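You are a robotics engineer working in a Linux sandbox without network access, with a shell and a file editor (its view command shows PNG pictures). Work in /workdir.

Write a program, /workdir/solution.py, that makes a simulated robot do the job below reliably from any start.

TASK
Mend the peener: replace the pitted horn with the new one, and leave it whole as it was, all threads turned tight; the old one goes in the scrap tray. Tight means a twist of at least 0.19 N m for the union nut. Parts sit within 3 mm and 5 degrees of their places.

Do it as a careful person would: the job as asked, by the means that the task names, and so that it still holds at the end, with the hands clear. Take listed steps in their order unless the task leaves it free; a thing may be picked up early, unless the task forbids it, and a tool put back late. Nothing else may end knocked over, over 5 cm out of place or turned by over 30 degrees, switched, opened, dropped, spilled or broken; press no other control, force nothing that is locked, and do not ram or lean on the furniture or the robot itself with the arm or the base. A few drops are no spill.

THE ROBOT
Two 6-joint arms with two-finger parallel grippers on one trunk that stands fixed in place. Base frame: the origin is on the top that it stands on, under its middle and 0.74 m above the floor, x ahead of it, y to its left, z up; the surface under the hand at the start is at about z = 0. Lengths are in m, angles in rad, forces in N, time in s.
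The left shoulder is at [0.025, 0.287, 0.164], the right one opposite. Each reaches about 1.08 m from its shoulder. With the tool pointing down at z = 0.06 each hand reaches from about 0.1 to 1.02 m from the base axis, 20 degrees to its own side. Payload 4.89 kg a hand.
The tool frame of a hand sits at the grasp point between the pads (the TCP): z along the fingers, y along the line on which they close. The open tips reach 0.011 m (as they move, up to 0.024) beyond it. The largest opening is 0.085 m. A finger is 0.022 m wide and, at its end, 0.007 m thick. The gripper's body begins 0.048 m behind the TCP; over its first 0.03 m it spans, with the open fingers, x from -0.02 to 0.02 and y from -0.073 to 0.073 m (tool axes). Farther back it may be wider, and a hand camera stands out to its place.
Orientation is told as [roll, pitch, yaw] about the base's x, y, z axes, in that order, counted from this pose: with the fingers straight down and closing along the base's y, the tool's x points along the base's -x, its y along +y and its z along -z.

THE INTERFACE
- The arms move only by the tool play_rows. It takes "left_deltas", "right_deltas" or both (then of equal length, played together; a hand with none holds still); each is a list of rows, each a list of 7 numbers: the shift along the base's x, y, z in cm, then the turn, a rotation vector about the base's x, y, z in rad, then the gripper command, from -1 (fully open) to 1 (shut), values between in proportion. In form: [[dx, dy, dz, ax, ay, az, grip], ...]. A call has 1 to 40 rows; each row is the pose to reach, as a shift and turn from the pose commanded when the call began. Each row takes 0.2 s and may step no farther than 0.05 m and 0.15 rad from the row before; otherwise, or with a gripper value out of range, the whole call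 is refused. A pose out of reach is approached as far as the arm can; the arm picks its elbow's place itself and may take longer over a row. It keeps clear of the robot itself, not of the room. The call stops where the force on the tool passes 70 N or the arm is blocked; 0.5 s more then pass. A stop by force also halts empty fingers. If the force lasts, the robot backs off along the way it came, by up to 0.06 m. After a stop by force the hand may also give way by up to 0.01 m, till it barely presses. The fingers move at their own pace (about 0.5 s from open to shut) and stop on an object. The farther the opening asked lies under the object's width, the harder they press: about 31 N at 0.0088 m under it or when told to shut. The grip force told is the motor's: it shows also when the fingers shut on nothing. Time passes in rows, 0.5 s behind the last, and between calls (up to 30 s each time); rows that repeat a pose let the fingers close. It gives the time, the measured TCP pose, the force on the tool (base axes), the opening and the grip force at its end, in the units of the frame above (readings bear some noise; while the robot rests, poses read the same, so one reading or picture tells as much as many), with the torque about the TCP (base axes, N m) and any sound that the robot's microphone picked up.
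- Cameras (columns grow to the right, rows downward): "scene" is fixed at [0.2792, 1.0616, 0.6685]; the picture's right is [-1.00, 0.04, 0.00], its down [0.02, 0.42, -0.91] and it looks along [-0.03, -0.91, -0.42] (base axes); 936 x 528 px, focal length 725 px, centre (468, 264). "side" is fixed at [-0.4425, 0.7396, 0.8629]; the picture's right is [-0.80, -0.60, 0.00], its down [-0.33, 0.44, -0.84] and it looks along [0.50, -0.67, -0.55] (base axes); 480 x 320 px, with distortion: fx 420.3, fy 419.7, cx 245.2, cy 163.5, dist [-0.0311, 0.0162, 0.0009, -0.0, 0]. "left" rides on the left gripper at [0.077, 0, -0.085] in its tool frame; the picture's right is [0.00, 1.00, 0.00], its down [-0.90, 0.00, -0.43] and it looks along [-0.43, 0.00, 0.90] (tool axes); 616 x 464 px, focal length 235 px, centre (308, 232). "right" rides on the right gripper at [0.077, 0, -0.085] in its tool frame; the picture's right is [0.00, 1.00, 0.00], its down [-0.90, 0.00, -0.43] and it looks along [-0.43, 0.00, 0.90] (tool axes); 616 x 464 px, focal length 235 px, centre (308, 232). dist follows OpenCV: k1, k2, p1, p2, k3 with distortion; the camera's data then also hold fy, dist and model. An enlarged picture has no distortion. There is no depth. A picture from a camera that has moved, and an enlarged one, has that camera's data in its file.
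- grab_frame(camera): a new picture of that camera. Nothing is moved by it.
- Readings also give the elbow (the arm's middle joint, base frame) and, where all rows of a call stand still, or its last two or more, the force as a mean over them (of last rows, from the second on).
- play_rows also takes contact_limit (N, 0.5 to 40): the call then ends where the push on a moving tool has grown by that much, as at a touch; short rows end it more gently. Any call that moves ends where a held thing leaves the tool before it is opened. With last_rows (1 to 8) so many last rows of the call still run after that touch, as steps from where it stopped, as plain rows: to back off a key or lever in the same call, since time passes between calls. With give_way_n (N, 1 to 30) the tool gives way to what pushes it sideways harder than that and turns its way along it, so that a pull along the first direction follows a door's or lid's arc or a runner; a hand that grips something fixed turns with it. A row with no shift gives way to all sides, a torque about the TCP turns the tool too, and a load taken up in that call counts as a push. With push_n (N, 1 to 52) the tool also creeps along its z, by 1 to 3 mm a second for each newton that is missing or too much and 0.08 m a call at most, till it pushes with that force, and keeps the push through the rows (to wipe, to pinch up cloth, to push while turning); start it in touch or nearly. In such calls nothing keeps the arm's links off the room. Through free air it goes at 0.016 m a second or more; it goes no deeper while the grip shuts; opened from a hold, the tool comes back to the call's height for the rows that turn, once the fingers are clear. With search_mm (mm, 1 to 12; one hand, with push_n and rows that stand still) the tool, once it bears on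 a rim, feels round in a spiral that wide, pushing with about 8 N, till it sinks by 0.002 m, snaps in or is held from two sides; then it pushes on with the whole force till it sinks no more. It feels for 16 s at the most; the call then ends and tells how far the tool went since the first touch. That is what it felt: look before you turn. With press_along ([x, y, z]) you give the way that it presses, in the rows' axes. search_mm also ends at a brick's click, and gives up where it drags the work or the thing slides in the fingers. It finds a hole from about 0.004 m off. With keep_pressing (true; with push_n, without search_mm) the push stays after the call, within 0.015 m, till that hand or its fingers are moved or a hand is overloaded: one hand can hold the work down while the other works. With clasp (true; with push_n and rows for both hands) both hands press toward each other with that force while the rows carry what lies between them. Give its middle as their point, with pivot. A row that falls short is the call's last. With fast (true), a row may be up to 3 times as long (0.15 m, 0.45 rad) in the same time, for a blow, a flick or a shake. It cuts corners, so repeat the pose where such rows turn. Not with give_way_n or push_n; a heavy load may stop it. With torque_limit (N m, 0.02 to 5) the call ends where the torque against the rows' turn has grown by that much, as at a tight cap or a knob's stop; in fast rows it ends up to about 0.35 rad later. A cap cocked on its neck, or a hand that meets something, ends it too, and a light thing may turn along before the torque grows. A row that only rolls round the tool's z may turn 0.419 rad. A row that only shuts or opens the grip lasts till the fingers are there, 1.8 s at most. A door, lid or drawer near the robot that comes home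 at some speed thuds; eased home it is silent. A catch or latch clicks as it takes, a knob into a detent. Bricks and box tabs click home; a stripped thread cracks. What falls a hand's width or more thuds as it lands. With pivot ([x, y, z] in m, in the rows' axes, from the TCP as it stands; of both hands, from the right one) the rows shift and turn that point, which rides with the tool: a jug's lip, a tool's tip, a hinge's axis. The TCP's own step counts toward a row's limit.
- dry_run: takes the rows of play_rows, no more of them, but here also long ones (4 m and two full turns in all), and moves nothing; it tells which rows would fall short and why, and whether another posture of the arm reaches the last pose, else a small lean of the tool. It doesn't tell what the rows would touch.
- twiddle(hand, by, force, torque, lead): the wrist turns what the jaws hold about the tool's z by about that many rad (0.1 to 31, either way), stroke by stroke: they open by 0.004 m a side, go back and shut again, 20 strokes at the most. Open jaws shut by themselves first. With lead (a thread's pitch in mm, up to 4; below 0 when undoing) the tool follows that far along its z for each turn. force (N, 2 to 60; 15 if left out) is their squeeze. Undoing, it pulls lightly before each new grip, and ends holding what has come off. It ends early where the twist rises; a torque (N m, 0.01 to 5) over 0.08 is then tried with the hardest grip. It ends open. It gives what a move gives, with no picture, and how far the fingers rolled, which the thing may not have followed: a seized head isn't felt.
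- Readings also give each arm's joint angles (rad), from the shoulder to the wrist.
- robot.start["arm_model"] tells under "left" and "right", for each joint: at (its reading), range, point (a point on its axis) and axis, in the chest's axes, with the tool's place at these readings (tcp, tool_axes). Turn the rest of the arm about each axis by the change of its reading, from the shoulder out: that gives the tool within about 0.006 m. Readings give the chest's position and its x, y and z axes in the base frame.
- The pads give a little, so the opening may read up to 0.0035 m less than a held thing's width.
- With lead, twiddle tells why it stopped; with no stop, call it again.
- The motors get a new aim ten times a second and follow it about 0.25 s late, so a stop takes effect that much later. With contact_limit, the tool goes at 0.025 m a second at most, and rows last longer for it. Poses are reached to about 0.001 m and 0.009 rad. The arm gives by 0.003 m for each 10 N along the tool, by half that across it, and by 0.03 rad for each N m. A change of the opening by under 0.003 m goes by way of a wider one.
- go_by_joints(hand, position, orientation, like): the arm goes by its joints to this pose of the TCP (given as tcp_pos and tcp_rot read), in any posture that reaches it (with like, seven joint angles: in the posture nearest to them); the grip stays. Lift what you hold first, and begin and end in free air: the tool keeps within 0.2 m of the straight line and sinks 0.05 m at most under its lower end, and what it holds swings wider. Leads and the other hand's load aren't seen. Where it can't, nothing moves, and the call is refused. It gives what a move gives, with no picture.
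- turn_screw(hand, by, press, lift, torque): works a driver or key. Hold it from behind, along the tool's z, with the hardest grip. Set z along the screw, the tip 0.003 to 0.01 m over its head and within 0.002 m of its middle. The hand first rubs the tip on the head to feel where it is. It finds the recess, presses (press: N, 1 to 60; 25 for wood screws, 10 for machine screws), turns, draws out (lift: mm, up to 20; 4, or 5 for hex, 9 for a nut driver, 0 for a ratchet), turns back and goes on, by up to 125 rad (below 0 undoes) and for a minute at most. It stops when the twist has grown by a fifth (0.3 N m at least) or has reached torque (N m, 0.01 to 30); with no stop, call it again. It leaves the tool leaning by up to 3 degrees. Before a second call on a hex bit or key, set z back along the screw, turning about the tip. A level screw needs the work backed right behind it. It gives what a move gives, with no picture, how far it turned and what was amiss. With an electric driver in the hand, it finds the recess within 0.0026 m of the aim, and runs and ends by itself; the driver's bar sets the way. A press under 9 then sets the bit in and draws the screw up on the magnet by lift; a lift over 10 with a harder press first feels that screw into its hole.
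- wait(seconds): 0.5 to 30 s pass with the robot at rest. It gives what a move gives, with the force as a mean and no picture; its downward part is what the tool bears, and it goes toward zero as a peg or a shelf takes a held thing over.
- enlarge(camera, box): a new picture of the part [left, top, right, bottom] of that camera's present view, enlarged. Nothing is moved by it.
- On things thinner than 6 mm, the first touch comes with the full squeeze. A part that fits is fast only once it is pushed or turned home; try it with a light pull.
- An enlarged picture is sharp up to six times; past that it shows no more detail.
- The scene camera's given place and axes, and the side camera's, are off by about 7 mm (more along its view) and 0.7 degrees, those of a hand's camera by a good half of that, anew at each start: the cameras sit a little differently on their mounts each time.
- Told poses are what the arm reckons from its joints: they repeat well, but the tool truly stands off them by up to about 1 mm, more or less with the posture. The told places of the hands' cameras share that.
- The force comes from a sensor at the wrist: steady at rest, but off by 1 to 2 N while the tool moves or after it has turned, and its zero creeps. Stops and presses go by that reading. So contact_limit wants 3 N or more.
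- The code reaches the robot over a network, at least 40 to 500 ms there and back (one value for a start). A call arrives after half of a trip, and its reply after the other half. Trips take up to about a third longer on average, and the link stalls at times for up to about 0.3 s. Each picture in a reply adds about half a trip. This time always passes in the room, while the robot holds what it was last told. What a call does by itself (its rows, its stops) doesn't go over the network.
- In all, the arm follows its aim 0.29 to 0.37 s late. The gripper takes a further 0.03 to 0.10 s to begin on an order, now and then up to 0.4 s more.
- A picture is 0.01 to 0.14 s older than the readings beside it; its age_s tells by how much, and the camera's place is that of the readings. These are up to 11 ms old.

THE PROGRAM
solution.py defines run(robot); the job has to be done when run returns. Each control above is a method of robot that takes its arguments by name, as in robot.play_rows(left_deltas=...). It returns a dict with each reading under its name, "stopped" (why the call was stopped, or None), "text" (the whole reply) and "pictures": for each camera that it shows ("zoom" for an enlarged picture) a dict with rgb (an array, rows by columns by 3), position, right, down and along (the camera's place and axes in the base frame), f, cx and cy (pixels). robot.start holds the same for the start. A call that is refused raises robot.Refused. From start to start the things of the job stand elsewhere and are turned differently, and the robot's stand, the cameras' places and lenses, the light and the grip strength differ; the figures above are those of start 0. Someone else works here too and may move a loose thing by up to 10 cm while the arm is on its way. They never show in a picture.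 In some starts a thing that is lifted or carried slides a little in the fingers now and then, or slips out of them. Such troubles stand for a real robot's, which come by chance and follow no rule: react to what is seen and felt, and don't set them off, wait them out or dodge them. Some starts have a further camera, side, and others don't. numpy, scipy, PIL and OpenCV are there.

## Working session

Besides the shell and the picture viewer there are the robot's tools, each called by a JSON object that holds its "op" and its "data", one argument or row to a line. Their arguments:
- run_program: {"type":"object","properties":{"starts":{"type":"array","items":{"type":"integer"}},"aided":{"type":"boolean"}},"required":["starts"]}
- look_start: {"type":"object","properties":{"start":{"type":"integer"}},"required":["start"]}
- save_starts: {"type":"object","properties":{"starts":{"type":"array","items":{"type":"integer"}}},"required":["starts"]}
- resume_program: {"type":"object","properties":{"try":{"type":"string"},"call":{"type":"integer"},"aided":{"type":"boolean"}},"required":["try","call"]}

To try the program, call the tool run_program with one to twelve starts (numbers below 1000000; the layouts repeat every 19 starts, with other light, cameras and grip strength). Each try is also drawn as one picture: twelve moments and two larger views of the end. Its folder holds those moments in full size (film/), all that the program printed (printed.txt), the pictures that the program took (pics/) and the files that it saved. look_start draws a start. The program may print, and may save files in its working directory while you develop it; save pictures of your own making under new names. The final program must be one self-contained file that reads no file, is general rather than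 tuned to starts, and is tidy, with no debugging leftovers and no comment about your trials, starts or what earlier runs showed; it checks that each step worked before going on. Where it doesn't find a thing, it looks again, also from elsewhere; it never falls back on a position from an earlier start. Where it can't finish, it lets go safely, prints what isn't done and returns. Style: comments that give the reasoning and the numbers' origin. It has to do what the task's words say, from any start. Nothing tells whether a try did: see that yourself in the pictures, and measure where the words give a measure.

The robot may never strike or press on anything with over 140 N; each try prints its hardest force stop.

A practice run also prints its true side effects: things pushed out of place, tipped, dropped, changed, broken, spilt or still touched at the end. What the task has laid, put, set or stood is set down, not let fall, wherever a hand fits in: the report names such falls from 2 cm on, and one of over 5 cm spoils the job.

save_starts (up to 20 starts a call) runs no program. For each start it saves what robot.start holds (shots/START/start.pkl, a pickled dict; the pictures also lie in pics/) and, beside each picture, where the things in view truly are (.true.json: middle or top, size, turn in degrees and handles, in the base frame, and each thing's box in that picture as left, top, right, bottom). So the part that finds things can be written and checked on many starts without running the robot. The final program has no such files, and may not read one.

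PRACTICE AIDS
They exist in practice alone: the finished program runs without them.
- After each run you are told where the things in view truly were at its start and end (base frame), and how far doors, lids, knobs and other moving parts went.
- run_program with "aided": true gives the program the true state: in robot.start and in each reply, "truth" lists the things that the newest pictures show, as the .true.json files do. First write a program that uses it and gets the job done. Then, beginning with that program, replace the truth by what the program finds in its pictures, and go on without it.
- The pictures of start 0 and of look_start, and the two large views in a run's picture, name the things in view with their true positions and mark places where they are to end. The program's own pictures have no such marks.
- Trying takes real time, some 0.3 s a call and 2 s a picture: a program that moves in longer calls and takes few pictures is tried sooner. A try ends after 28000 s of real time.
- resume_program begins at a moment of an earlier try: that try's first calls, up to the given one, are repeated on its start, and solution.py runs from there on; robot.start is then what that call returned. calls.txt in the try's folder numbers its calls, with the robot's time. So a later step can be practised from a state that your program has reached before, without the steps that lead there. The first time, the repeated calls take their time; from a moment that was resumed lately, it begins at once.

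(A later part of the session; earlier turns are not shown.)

View /workdir/v/scenes0.jpg

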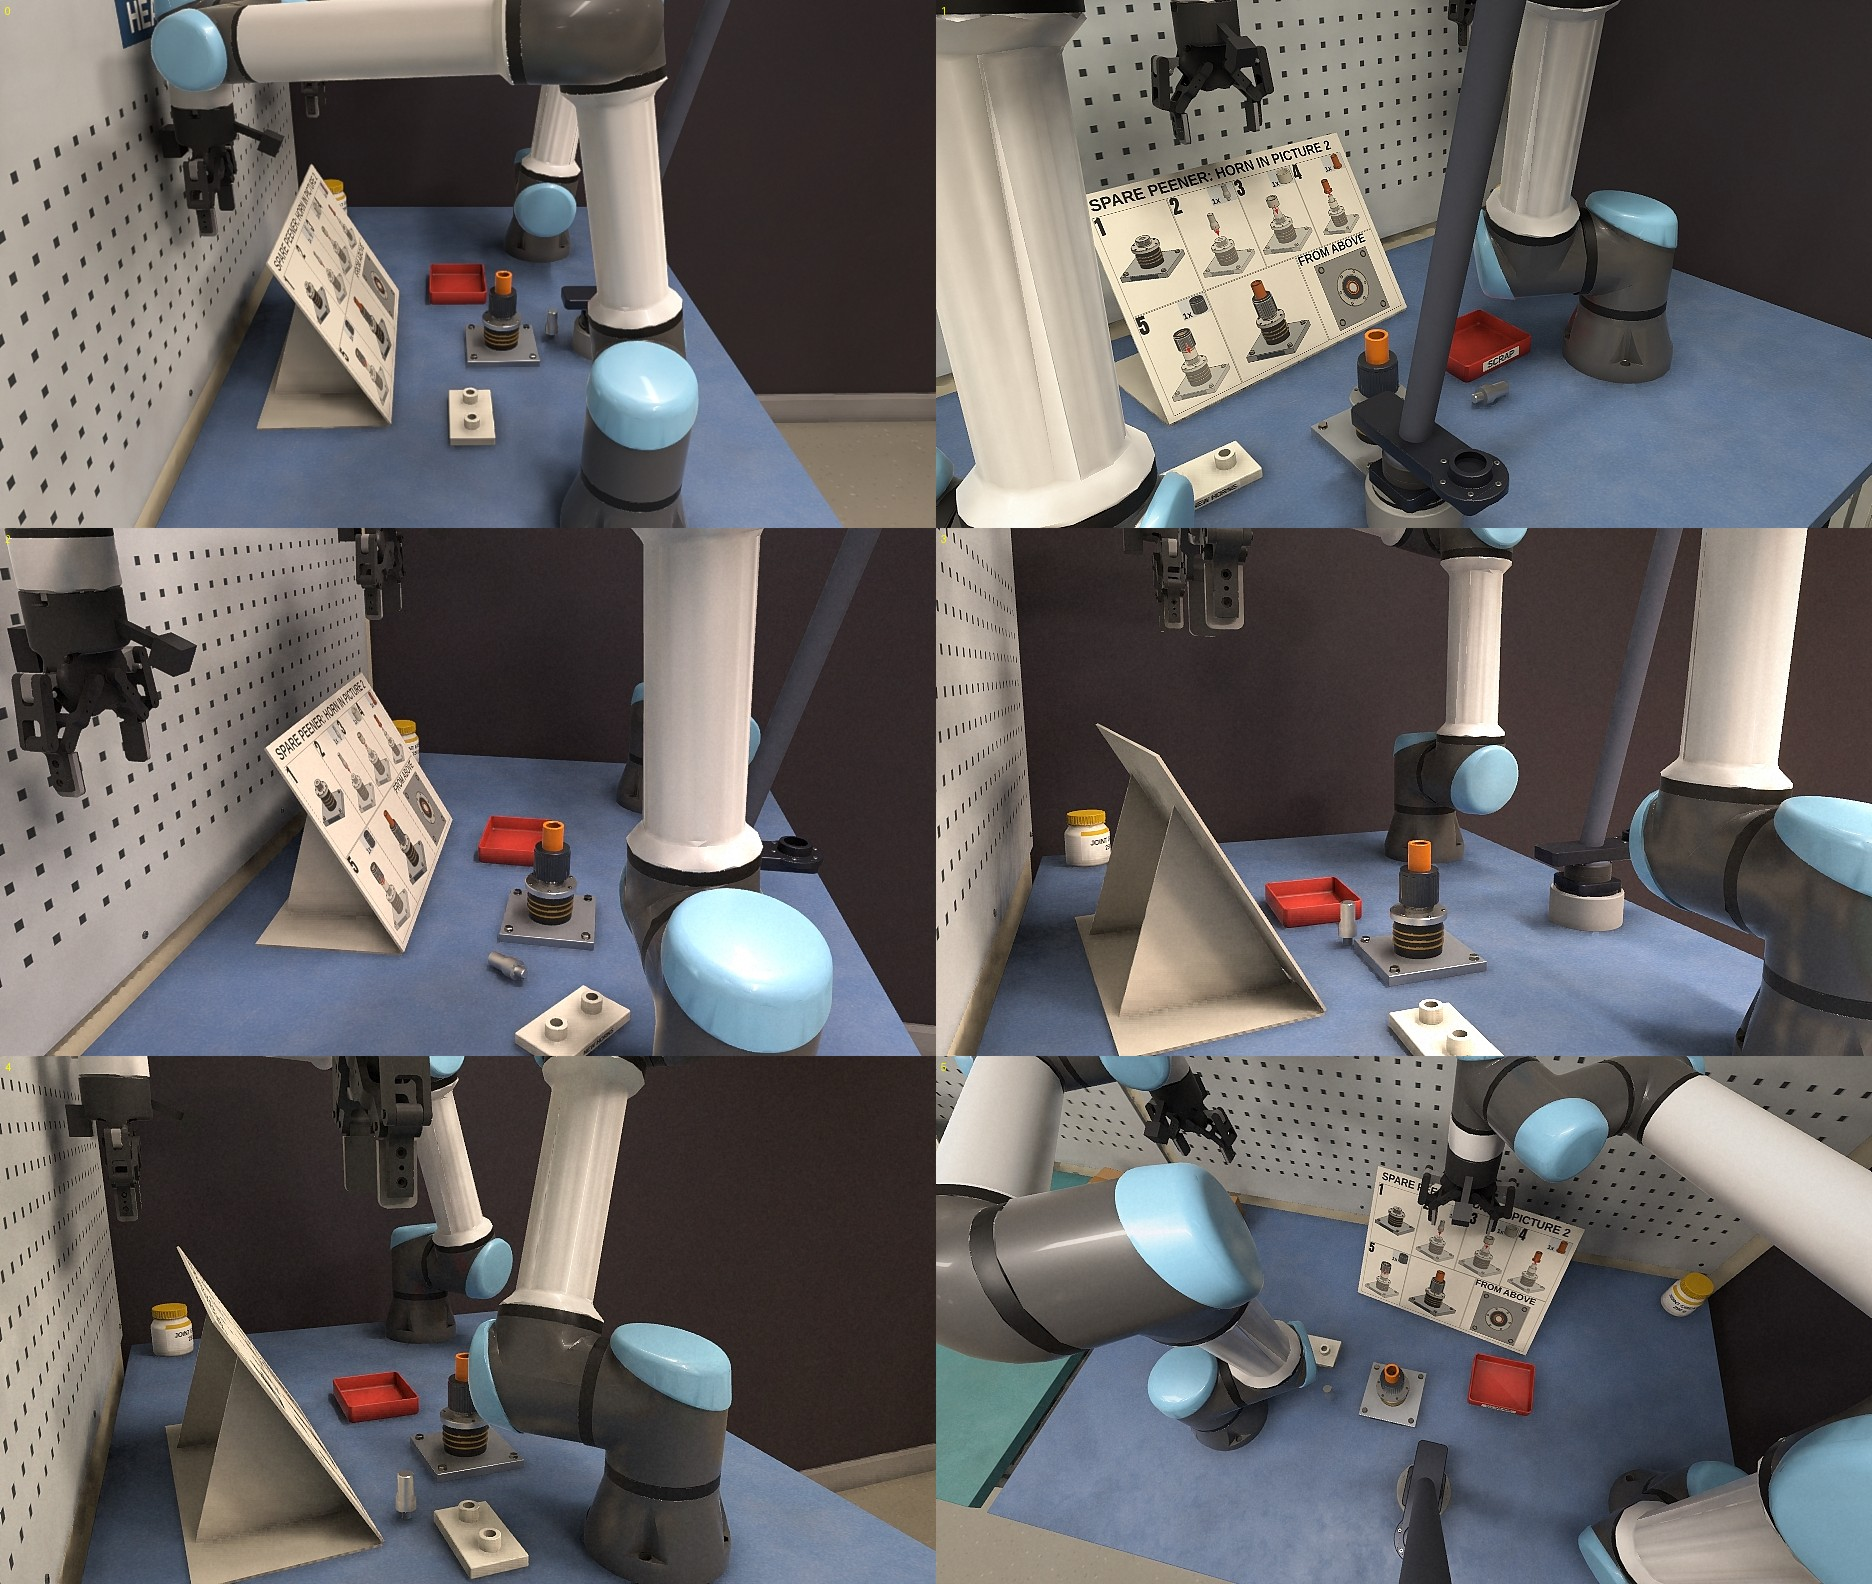

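View /workdir/v/scenes1.jpg

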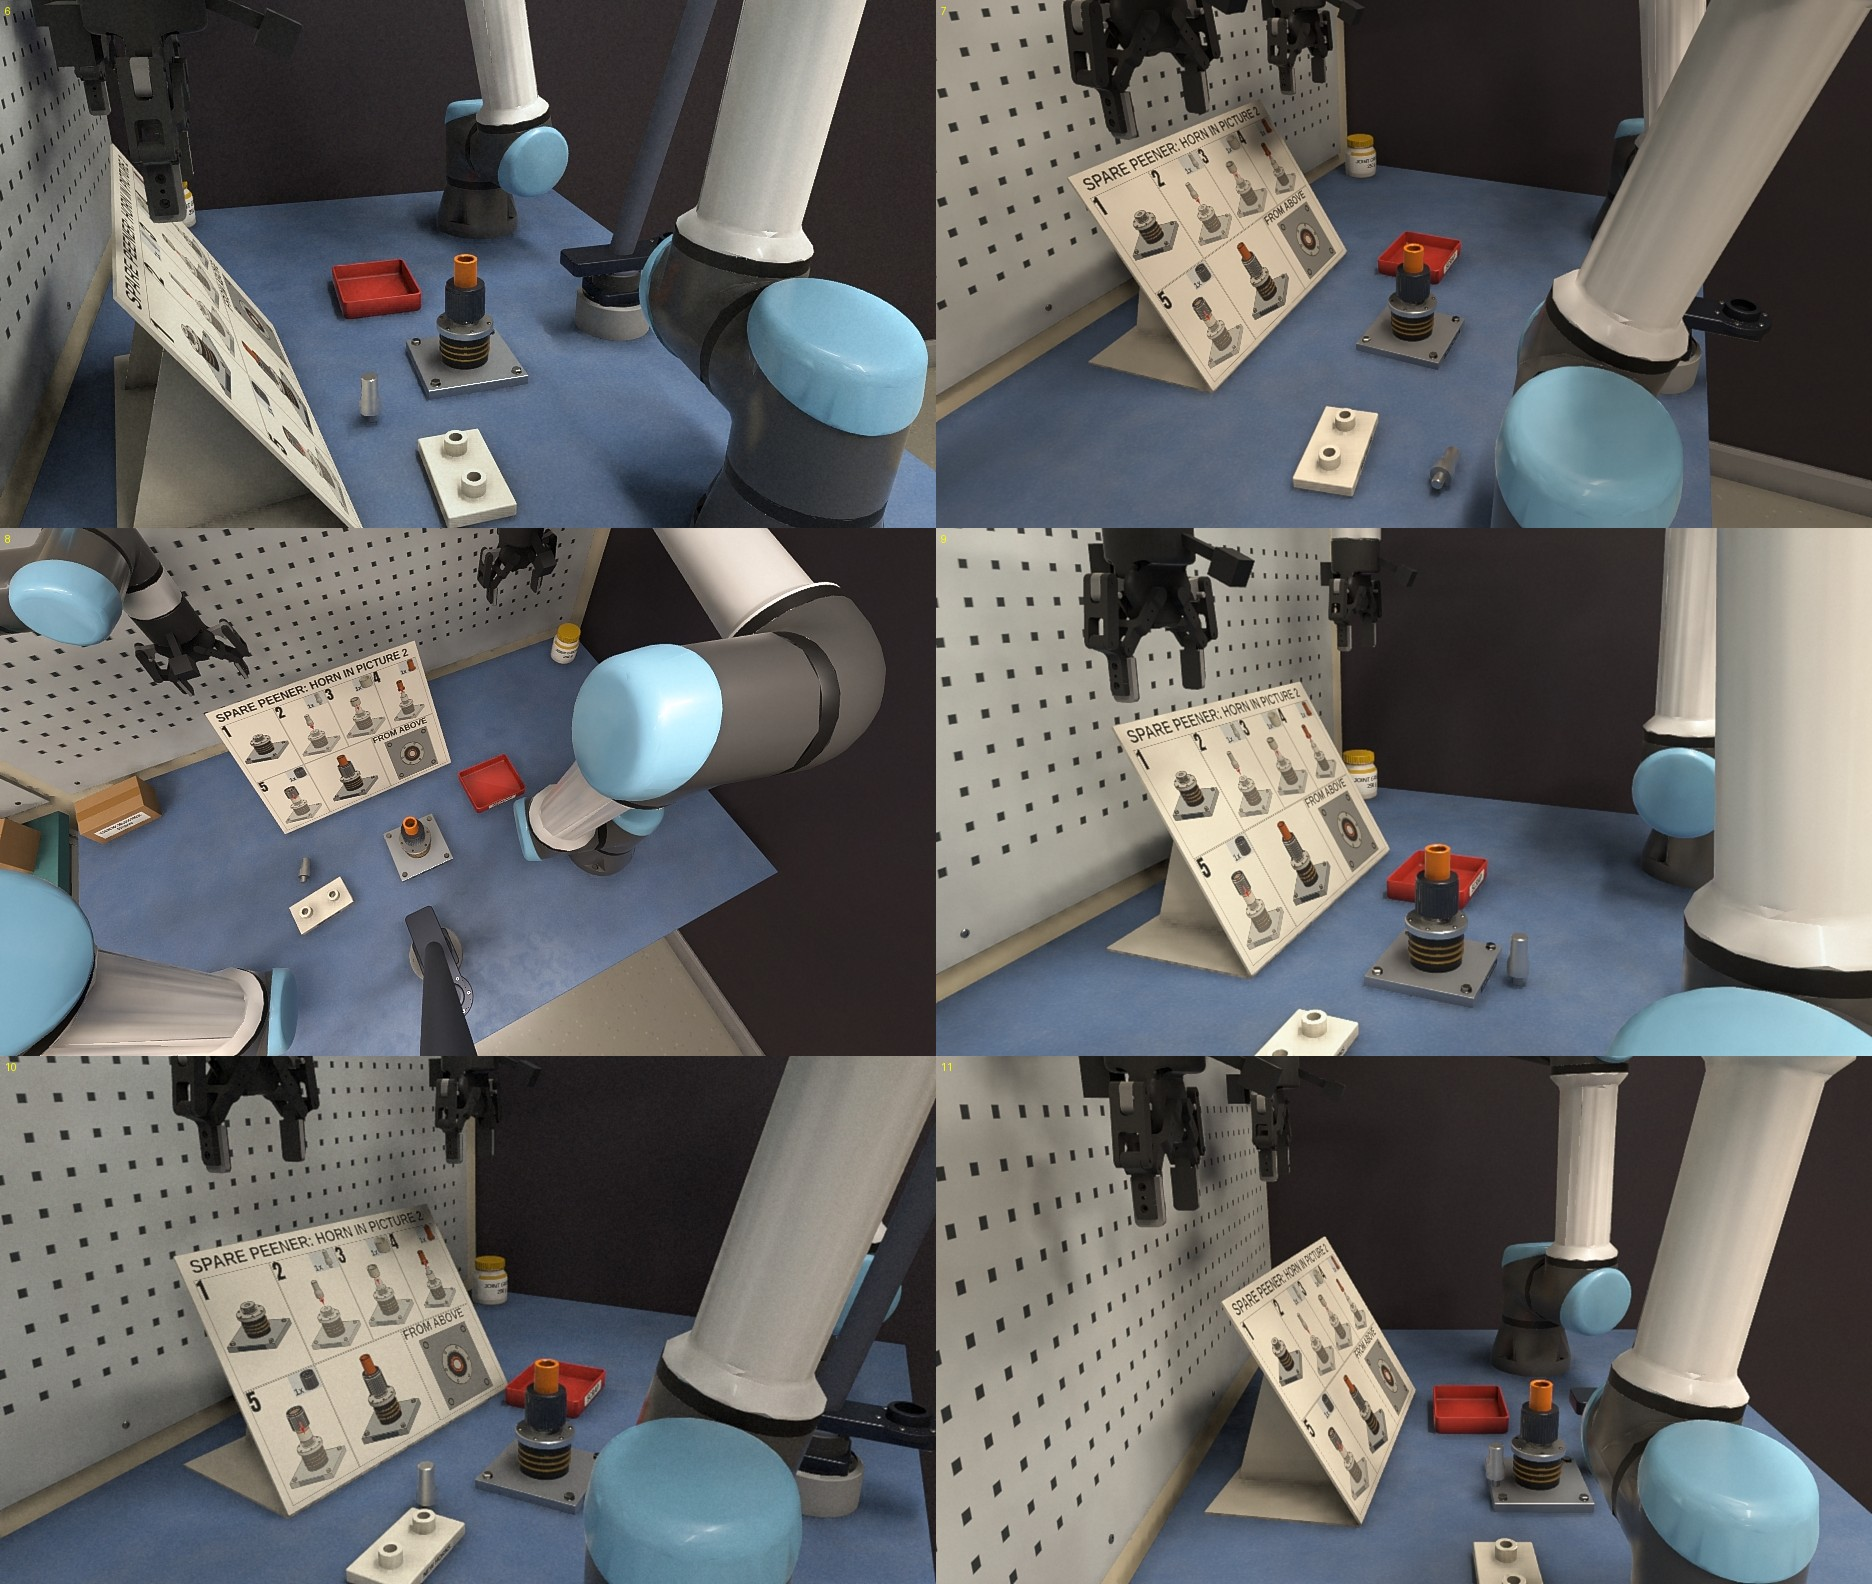

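View /workdir/v/scenes2.jpg

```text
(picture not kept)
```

```bash
cd /workdir; cat > solution.py <<'E'
from PIL import Image
def run(robot):
    print([m for m in dir(robot) if not m.startswith('_')])
    for i,b in enumerate([[0,150,380,528],[100,190,210,330],[180,170,300,310],[50,330,160,500],[140,300,240,440],[380,300,530,480]]):
        r=robot.enlarge(camera='scene',box=b)
        p=r['pictures']['zoom']
        print(r['text'],{k:v for k,v in p.items() if k!='rgb'},p['rgb'].shape)
        Image.fromarray(p['rgb']).save(f'z{i}.png')
E
```

```text
(no output)
```

{"op": "run_program", "data": {
  "starts": [17],
  "aided": true
}}

```text
start 17: the program ran to its end; ended at 2 s after 6 calls; force stops 0; side effects: none; picture: runs/002_start17/film.png
truly, at the start (base frame, m): horn middle [0.325, -0.117, 0.011], turned 7.0 degrees; shot chamber middle [0.325, 0.0, 0.121], turned -90.0 degrees; union nut middle [0.325, 0.0, 0.092], turned -90.0 degrees; scrap tray top [0.395, -0.22, 0.004], turned -90.0 degrees; leaflet middle [0.609, -0.009, 0.133], turned -95.0 degrees; horn stand middle [0.385, 0.2, 0.015], turned -90.0 degrees; scrap tray middle [0.395, -0.22, 0.014], turned -90.0 degrees
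truly, at the end (base frame, m): horn middle [0.325, -0.117, 0.011], turned 7.0 degrees; shot chamber middle [0.325, 0.0, 0.121], turned -90.0 degrees; union nut middle [0.325, 0.0, 0.092], turned -90.0 degrees; scrap tray top [0.395, -0.22, 0.004], turned -90.0 degrees; leaflet middle [0.609, -0.009, 0.133], turned -95.0 degrees; horn stand middle [0.385, 0.2, 0.015], turned -90.0 degrees; scrap tray middle [0.395, -0.22, 0.014], turned -90.0 degrees
['Refused', 'start']
1.40 times; it has an f, cx and cy of its own {'position': array([0.1612, 0.6904, 0.3783]), 'right': array([-0.9742, -0.2255,  0.    ]), 'down': array([-0.0548,  0.2366, -0.9701]), 'along': array([ 0.2187, -0.9451, -0.2429]), 'f': 1013.2, 'cx': 653.7, 'cy': 159.2, 'age_s': 0.095} (528, 936, 3)
3.77 times; it has an f, cx and cy of its own {'position': array([0.1612, 0.6904, 0.3783]), 'right': array([-0.9742, -0.2255,  0.    ]), 'down': array([-0.0548,  0.2366, -0.9701]), 'along': array([ 0.2187, -0.9451, -0.2429]), 'f': 2735.5, 'cx': 1648.5, 'cy': 279.1, 'age_s': 0.103} (528, 936, 3)
3.77 times; it has an f, cx and cy of its own {'position': array([0.1612, 0.6904, 0.3783]), 'right': array([-0.9742, -0.2255,  0.    ]), 'down': array([-0.0548,  0.2366, -0.9701]), 'along': array([ 0.2187, -0.9451, -0.2429]), 'f': 2735.5, 'cx': 1327.9, 'cy': 354.5, 'age_s': 0.054} (528, 936, 3)
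3.11 times; it has an f, cx and cy of its own {'position': array([0.1612, 0.6904, 0.3783]), 'right': array([-0.9742, -0.2255,  0.    ]), 'down': array([-0.0548,  0.2366, -0.9701]), 'along': array([ 0.2187, -0.9451, -0.2429]), 'f': 2252.8, 'cx': 1453.6, 'cy': -205.0, 'age_s': 0.093} (528, 936, 3)
3.77 times; it has an f, cx and cy of its own {'position': array([0.1612, 0.6904, 0.3783]), 'right': array([-0.9742, -0.2255,  0.    ]), 'down': array([-0.0548,  0.2366, -0.9701]), 'along': array([ 0.2187, -0.9451, -0.2429]), 'f': 2735.5, 'cx': 1516.5, 'cy': -135.8, 'age_s': 0.084} (528, 936, 3)
2.93 times; it has an f, cx and cy of its own {'position': array([0.1612, 0.6904, 0.3783]), 'right': array([-0.9742, -0.2255,  0.    ]), 'down': array([-0.0548,  0.2366, -0.9701]), 'along': array([ 0.2187, -0.9451, -0.2429]), 'f': 2127.6, 'cx': 506.1, 'cy': -105.6, 'age_s': 0.045} (528, 936, 3)
```

```bash
cd /workdir; ls -R runs/002_start17 | head -50; cat runs/002_start17/calls.txt; cat > mont.py <<'E'
import sys
from PIL import Image, ImageDraw
# usage: mont.py out cols width files...
out,cols,w=sys.argv[1],int(sys.argv[2]),int(sys.argv[3]); fs=sys.argv[4:]
ims=[Image.open(f).convert('RGB') for f in fs]
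ims=[i.resize((w,int(i.height*w/i.width)),Image.LANCZOS) for i in ims]
h=max(i.height for i in ims); rows=(len(ims)+cols-1)//cols
m=Image.new('RGB',(w*cols,h*rows))
for k,i in enumerate(ims):
    ImageDraw.Draw(i).text((3,3),fs[k].replace('runs/','').replace('pics/','')[-40:],fill=(255,255,0)); m.paste(i,((k%cols)*w,(k//cols)*h))
m.save(out,quality=90)
E
python3 mont.py v/a.jpg 2 936 runs/002_start17/z?.png
```

```text
runs/002_start17:
calls.txt
film
film.png
pics
printed.txt
solution.py
z0.png
z1.png
z2.png
z3.png
z4.png
z5.png

runs/002_start17/film:
00_0s.png
01_0s.png
02_0s.png
03_0s.png
04_0s.png
05_0s.png
06_2s.png
07_2s.png
08_2s.png
09_2s.png
10_2s.png
11_2s.png

runs/002_start17/pics:
000_left.json
000_left.png
000_right.json
000_right.png
000_scene.json
000_scene.png
000_side.json
000_side.png
001_zoom.json
001_zoom.png
002_zoom.json
002_zoom.png
003_zoom.json
003_zoom.png
004_zoom.json
004_zoom.png
005_zoom.json
005_zoom.png
006_zoom.json
006_zoom.png
1 0.1 s enlarge
2 0.5 s enlarge
3 0.9 s enlarge
4 1.4 s enlarge
5 1.8 s enlarge
6 2.3 s enlarge
```

View /workdir/v/a.jpg

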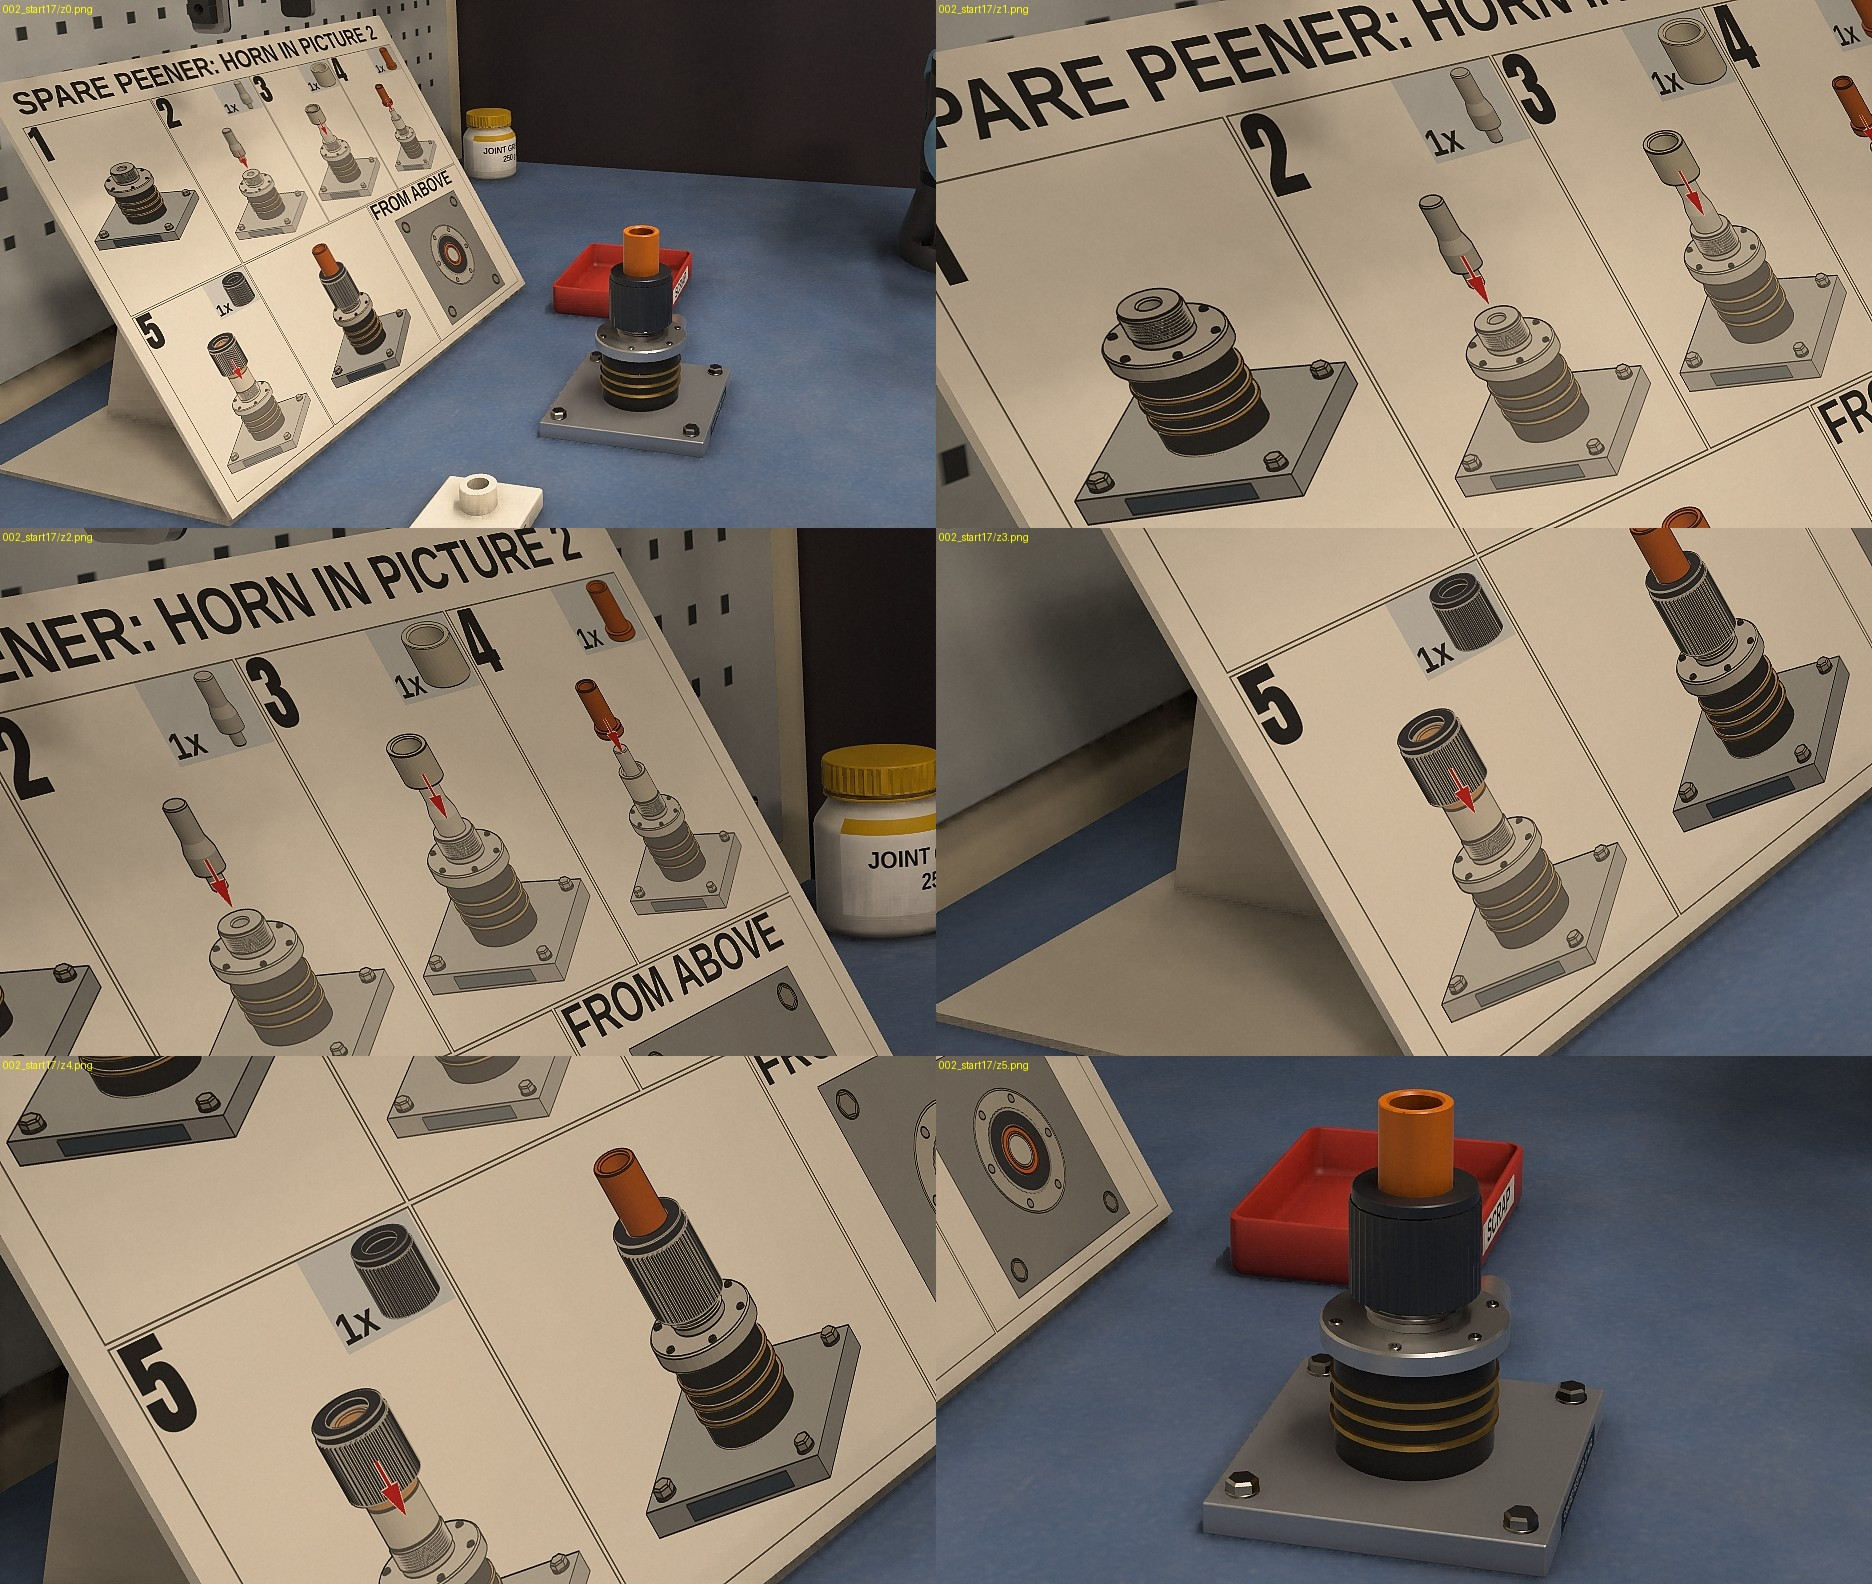

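```bash
cd /workdir; mkdir -p dev; cat > dev/x.py <<'E'
import numpy as np, pickle, time
from scipy.spatial.transform import Rotation as Ro
np.set_printoptions(precision=4,suppress=True,linewidth=160)
R0=np.diag([-1.,1,-1])
def ori(yaw=0,pitch=0,roll=0):
    return Ro.from_euler('xyz',[roll,pitch,yaw]).as_matrix()@R0
class X:
    def __init__(s,robot,h):
        s.r=robot; s.h=h; s.last=robot.start; s.sync(); s.g=1-2*s.last[h+'_finger_gap']/0.085 if s.last[h+'_grasp_force']<2 else 1
        s.g=max(-1,s.g); s.n=0; s.log=[]
    def meas(s):
        return np.array(s.last[s.h+'_tcp_pos']),Ro.from_euler('xyz',s.last[s.h+'_tcp_rot']).as_matrix()@R0
    def sync(s): s.p,s.R=s.meas()
    def note(s,r,tag,full=False):
        if s.h+'_tcp_pos' in r: s.last=r
        h=s.h
        extra=[l for l in r['text'].split('\n') if not l.startswith(('left_','right_','chest','time_s'))]
        print(tag,'t',r.get('time_s'),'p',r.get(h+'_tcp_pos'),'r',r.get(h+'_tcp_rot'),'F',r.get(h+'_ft_force'),'T',r.get(h+'_wrist_torque'),'gap',r.get(h+'_finger_gap'),'gf',r.get(h+'_grasp_force'),'stop',r['stopped'],extra,list(r.get('pictures',{})))
        if full: print(r['text'], list(r))
        return r
    def play(s,rows,tag='rows',**k):
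        return s.note(s.r.play_rows(**{s.h+'_deltas':[[float(x) for x in r] for r in rows]},**k),tag)
    def go(s,p=None,R=None,gap=None,step=0.04,astep=0.14,hold=0,tag='go',**k):
        p=s.p if p is None else np.array(p,float); R=s.R if R is None else R
        if gap is not None: s.g=float(np.clip(1-2*gap/0.085,-1,1))
        d=p-s.p; w=Ro.from_matrix(R@s.R.T).as_rotvec()
        n=int(max(1,np.ceil(np.linalg.norm(d)/step),np.ceil(np.linalg.norm(w)/astep)))
        n=min(n,40-hold)
        rows=[[*(d*100*i/n),*(w*i/n),s.g] for i in list(range(1,n+1))+[n]*hold]
        r=s.play(rows,tag,**k)
        if r['stopped'] or k.get('push_n') or k.get('give_way_n'): s.sync()
        else: s.p,s.R=p,R
        return r
    def keep(s,r,cam,tag):
        s.log.append(dict(tag=tag,hand=s.h,pic=r['pictures'][cam],truth=r.get('truth'),read={k:v for k,v in s.last.items() if k not in('pictures','text','truth')}))
        pickle.dump(s.log[-1],open(f'{s.h[0]}{s.n:02d}_{tag}.pkl','wb')); s.n+=1
    def snap(s,tag,cam=None):
        cam=cam or s.h
        r=s.r.grab_frame(camera=cam); s.keep(r,cam,tag); s.pic=r['pictures'][cam]; return r
    def zoom(s,tag,P,size,cam=None):
        cam=cam or s.h
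        r=s.snap(tag,cam); c=s.pic; d=np.array(P)-c['position']; z=d@c['along']
        u=c['cx']+c['f']*(d@c['right'])/z; v=c['cy']+c['f']*(d@c['down'])/z; h=c['f']*size/z/2
        H,W=c['rgb'].shape[:2]
        r=s.r.enlarge(camera=cam,box=[int(max(0,u-h)),int(max(0,v-h)),int(min(W,u+h)),int(min(H,v+h))]); s.keep(r,'zoom',tag+'z'); return r
    def truth(s,r,show=True):
        T={}
        t=r.get('truth') or []
        for x in (t['things'] if isinstance(t,dict) else t):
            if 'centre' in x: T[x['name']]=x
        if show:
            for k,x in T.items():
                if k not in('leaflet','grease tub','sleeve carton','scrap tray','horn stand'): print('   truth',k,x['centre'],x['size'],x['yaw'],x['tilt'],x['foot_top_z'])
        return T
E
cat dev/x.py - > solution.py <<'E'
def run(robot):
    a=X(robot,'left')
    T=a.truth(robot.start); P=np.array(T['union nut']['centre']); H=np.array(T['horn']['centre'])
    r=a.go([P[0]+0.03,P[1],0.33]); print(r['text'],list(r))
    r=a.snap('over'); print(r['text'],list(r))
    a.go([H[0],H[1],0.17],ori(np.pi/2)); a.go([H[0],H[1],0.09]); a.truth(a.zoom('horn',H,0.07))
    a.truth(a.zoom('hornS',H,0.07,'scene'))
    a.go([H[0],H[1],0.18])
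    for yaw in (np.pi/2,0,-np.pi/2,0):
        a.go([P[0],P[1],0.18],ori(yaw)); a.truth(a.zoom('top',[P[0],P[1],0.12],0.09))
    a.go([P[0],P[1],0.108]); a.snap('down')
    r=a.note(robot.twiddle(hand='left',by=-20,force=30,lead=-2),'tw',True)
    a.truth(a.zoom('tw',[P[0],P[1],0.1],0.12,'scene'))
E
```

```text
(no output)
```

{"op": "run_program", "data": {
  "starts": [15],
  "aided": true
}}

```text
start 15: the program ran to its end; ended at 89 s after 26 calls; force stops 0; side effects: none; picture: runs/003_start15/film.png
truly, at the start (base frame, m): horn middle [0.223, 0.124, 0.028], turned -79.0 degrees; shot chamber middle [0.275, 0.0, 0.121], turned -90.0 degrees; union nut middle [0.275, 0.0, 0.092], turned -90.0 degrees; scrap tray top [0.345, -0.22, 0.004], turned -90.0 degrees; horn stand middle [0.335, 0.2, 0.015], turned -90.0 degrees; leaflet middle [0.536, -0.063, 0.133], turned -93.0 degrees; grease tub middle [0.645, -0.61, 0.045], turned -105.0 degrees; sleeve carton middle [0.64, 0.58, 0.03], turned -83.0 degrees
truly, at the end (base frame, m): horn middle [0.223, 0.124, 0.028], turned -79.0 degrees; shot chamber middle [0.275, 0.0, 0.121], turned -90.0 degrees; union nut middle [0.275, 0.0, 0.094], turned -168.0 degrees; scrap tray top [0.345, -0.22, 0.004], turned -90.0 degrees; horn stand middle [0.335, 0.2, 0.015], turned -90.0 degrees; scrap tray middle [0.345, -0.22, 0.014], turned -90.0 degrees; leaflet middle [0.536, -0.063, 0.133], turned -93.0 degrees; grease tub middle [0.645, -0.61, 0.045], turned -105.0 degrees
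orn [0.275, 0.0, 0.093] [0.024, 0.024, 0.055] -90.0 0 [0.065, 0.12]
go t 22.8 p [0.2749, -0.0002, 0.1801] r [0.002, -0.004, -0.002] F [-0.1, 0.3, 0.0] T [-0.06, -0.02, -0.03] gap 0.085 gf 0.1 stop None ["left joints allow a turn about the tool's z of: [3.84, -2.094]"] []
   truth horn [0.223, 0.124, 0.028] [0.024, 0.024, 0.055] -79.0 0 [0.0, 0.055]
   truth shot chamber [0.275, 0.0, 0.121] [0.034, 0.034, 0.042] -90.0 0 [0.1, 0.142]
   truth union nut [0.275, 0.0, 0.092] [0.047, 0.047, 0.039] -90.0 0 [0.072, 0.111]
   truth pitted horn [0.275, 0.0, 0.093] [0.024, 0.024, 0.055] -90.0 0 [0.065, 0.12]
go t 24.6 p [0.2748, -0.0001, 0.1076] r [0.0, 0.0, -0.002] F [0.0, 0.2, 0.5] T [-0.04, -0.03, -0.02] gap 0.085 gf 0.0 stop None ["left joints allow a turn about the tool's z of: [3.84, -2.094]"] []
tw t 88.7 p [0.2747, 0.0012, 0.1117] r [0.01, -0.016, 1.75] F [2.4, -1.0, -4.2] T [0.02, 0.37, -0.07] gap 0.0706 gf 0.0 stop None ['fingers rolled: -11.188', 'strokes: 6'] []
time_s: 88.7
left_tcp_pos: [0.2747, 0.0012, 0.1117]
left_tcp_rot: [0.01, -0.016, 1.75]
left_ft_force: [2.4, -1.0, -4.2]
left_mean force: [2.4, -0.99, -4.13]
left_wrist_torque: [0.02, 0.37, -0.07]
left_finger_gap: 0.0706
left_grasp_force: 0.0
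left_joint angles: [0.808, 0.093, 0.0, 2.11, 2.185, 1.571, 2.559]
left_elbow: [0.082, 0.387, 0.5869]
right_tcp_pos: [0.6158, -0.3592, 0.3637]
right_tcp_rot: [-0.004, -0.002, 0.002]
right_ft_force: [-0.2, -0.1, -0.1]
right_mean force: [0.17, -0.15, -0.01]
right_wrist_torque: [0.02, -0.02, 0.0]
right_finger_gap: 0.085
right_grasp_force: 0.0
right_joint angles: [-0.133, 0.12, 0.0, 1.401, 1.524, 1.574, -0.133]
right_elbow: [0.111, -0.4199, 0.586]
chest position: [0.0, -0.0001, 0.164]
chest axes: [[1.0, 0.0, 0.0], [0.0, 1.0, 0.0], [0.0, 0.0, 1.0]]
fingers rolled: -11.188
strokes: 6 ['stopped', 'text', 'time_s', 'left_tcp_pos', 'left_tcp_rot', 'left_ft_force', 'left_mean force', 'left_wrist_torque', 'left_finger_gap', 'left_grasp_force', 'left_joint angles', 'left_elbow', 'right_tcp_pos', 'right_tcp_rot', 'right_ft_force', 'right_mean force', 'right_wrist_torque', 'right_finger_gap', 'right_grasp_force', 'right_joint angles', 'right_elbow', 'chest position', 'chest axes', 'fingers rolled', 'strokes', 'truth', 'pictures']
   truth horn [0.223, 0.124, 0.028] [0.024, 0.024, 0.055] -79.0 0 [0.0, 0.055]
   truth shot chamber [0.275, 0.0, 0.121] [0.034, 0.034, 0.042] -90.0 0 [0.1, 0.142]
   truth union nut [0.275, 0.0, 0.094] [0.047, 0.047, 0.039] -168.0 0 [0.075, 0.114]
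```

```bash
cd /workdir; grep -v truth runs/003_start15/printed.txt | grep -v '^\(left\|right\|chest\)' | cut -c1-260 | head -20; cat > pk.py <<'E'
import sys,pickle,glob
from PIL import Image, ImageDraw
out,cols,w=sys.argv[1],int(sys.argv[2]),int(sys.argv[3]); fs=sys.argv[4:]
ims=[Image.fromarray(pickle.load(open(f,'rb'))['pic']['rgb']) for f in fs]
ims=[i.resize((w,int(i.height*w/i.width)),Image.LANCZOS) for i in ims]
h=max(i.height for i in ims); rows=(len(ims)+cols-1)//cols
m=Image.new('RGB',(w*cols,h*rows))
for k,i in enumerate(ims):
    ImageDraw.Draw(i).text((3,3),fs[k][-30:],fill=(255,255,0)); m.paste(i,((k%cols)*w,(k//cols)*h))
m.save(out,quality=90)
E
ls runs/003_start15; cd runs/003_start15; python3 ../../pk.py ../../v/a.jpg 3 616 l00* l01* l02* l04* l05* l06* l08* l13* l15*
```

```text
go t 2.8 p [0.3047, -0.0003, 0.3299] r [0.004, 0.0, 0.002] F [0.5, 0.6, -0.2] T [-0.08, 0.07, 0.0] gap 0.085 gf 0.1 stop None ["left joints allow a turn about the tool's z of: [3.665, -2.269]"] []
time_s: 2.8
go t 6.2 p [0.2231, 0.1234, 0.1701] r [-0.002, 0.001, 1.569] F [2.4, -1.5, -3.3] T [0.11, 0.34, -0.05] gap 0.085 gf 0.1 stop None ["left joints allow a turn about the tool's z of: [5.236, -0.698]"] []
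go t 7.6 p [0.2228, 0.1239, 0.0896] r [0.0, 0.0, 1.567] F [2.5, -1.4, -3.6] T [0.08, 0.36, -0.06] gap 0.085 gf 0.0 stop None ["left joints allow a turn about the tool's z of: [5.236, -0.698]"] []
go t 10.1 p [0.2229, 0.1237, 0.1804] r [-0.003, 0.004, 1.567] F [2.4, -1.0, -3.9] T [0.01, 0.34, -0.07] gap 0.085 gf 0.0 stop None ["left joints allow a turn about the tool's z of: [5.236, -0.698]"] []
go t 11.7 p [0.2747, -0.0003, 0.1794] r [0.0, -0.004, 1.567] F [2.2, -0.9, -3.7] T [0.03, 0.34, -0.06] gap 0.085 gf 0.1 stop None ["left joints allow a turn about the tool's z of: [5.411, -0.524]"] []
go t 15.4 p [0.2747, -0.0002, 0.1795] r [-0.003, -0.002, -0.004] F [0.0, 0.3, -0.1] T [-0.05, 0.01, -0.05] gap 0.085 gf 0.1 stop None ["left joints allow a turn about the tool's z of: [3.84, -2.094]"] []
go t 19.1 p [0.2749, -0.0002, 0.1796] r [-0.003, -0.003, -1.573] F [-2.5, 1.7, 3.6] T [-0.16, -0.41, 0.04] gap 0.085 gf 0.0 stop None ["left joints allow a turn about the tool's z of: [2.269, -3.665]"] []
go t 22.8 p [0.2749, -0.0002, 0.1801] r [0.002, -0.004, -0.002] F [-0.1, 0.3, 0.0] T [-0.06, -0.02, -0.03] gap 0.085 gf 0.1 stop None ["left joints allow a turn about the tool's z of: [3.84, -2.094]"] []
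go t 24.6 p [0.2748, -0.0001, 0.1076] r [0.0, 0.0, -0.002] F [0.0, 0.2, 0.5] T [-0.04, -0.03, -0.02] gap 0.085 gf 0.0 stop None ["left joints allow a turn about the tool's z of: [3.84, -2.094]"] []
tw t 88.7 p [0.2747, 0.0012, 0.1117] r [0.01, -0.016, 1.75] F [2.4, -1.0, -4.2] T [0.02, 0.37, -0.07] gap 0.0706 gf 0.0 stop None ['fingers rolled: -11.188', 'strokes: 6'] []
time_s: 88.7
fingers rolled: -11.188
calls.txt
film
film.png
l00_over.pkl
l01_horn.pkl
l02_hornz.pkl
l03_hornS.pkl
l04_hornSz.pkl
l05_top.pkl
l06_topz.pkl
l07_top.pkl
l08_topz.pkl
l09_top.pkl
l10_topz.pkl
l11_top.pkl
l12_topz.pkl
l13_down.pkl
l14_tw.pkl
l15_twz.pkl
pics
printed.txt
solution.py
```

View /workdir/v/a.jpg

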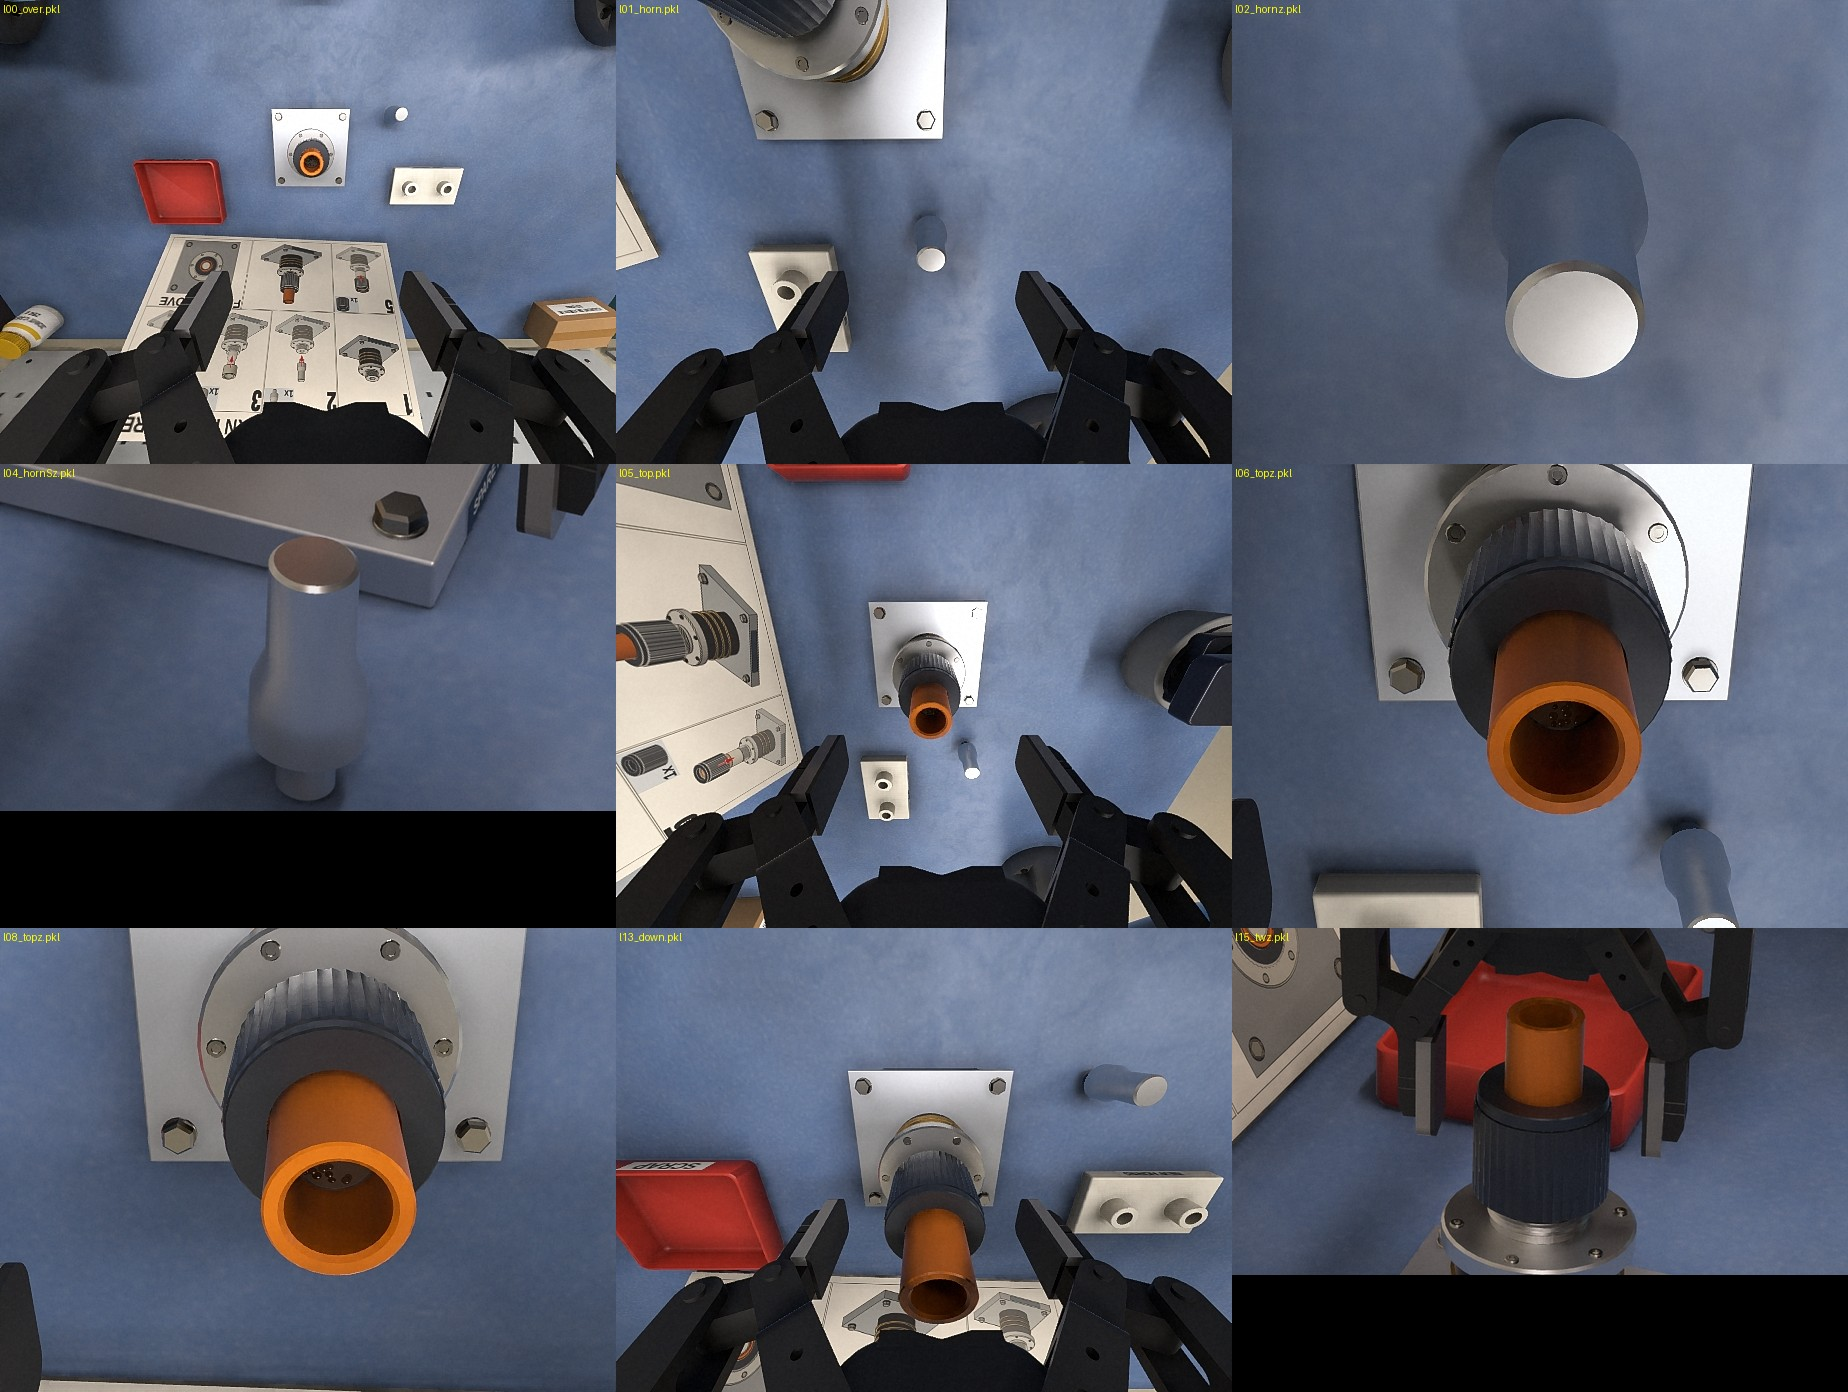

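```bash
cd /workdir; cat dev/x.py - > solution.py <<'E'
def run(robot):
    a=X(robot,'left')
    P=np.array([0.275,0,0])
    for i in range(4):
        r=a.note(robot.twiddle(hand='left',by=-20,force=30,lead=-1.5),'tw')
        a.truth(a.zoom('tw',[P[0],P[1],0.1],0.12,'scene'))
        if r['stopped']: break
E
```

```text
(no output)
```

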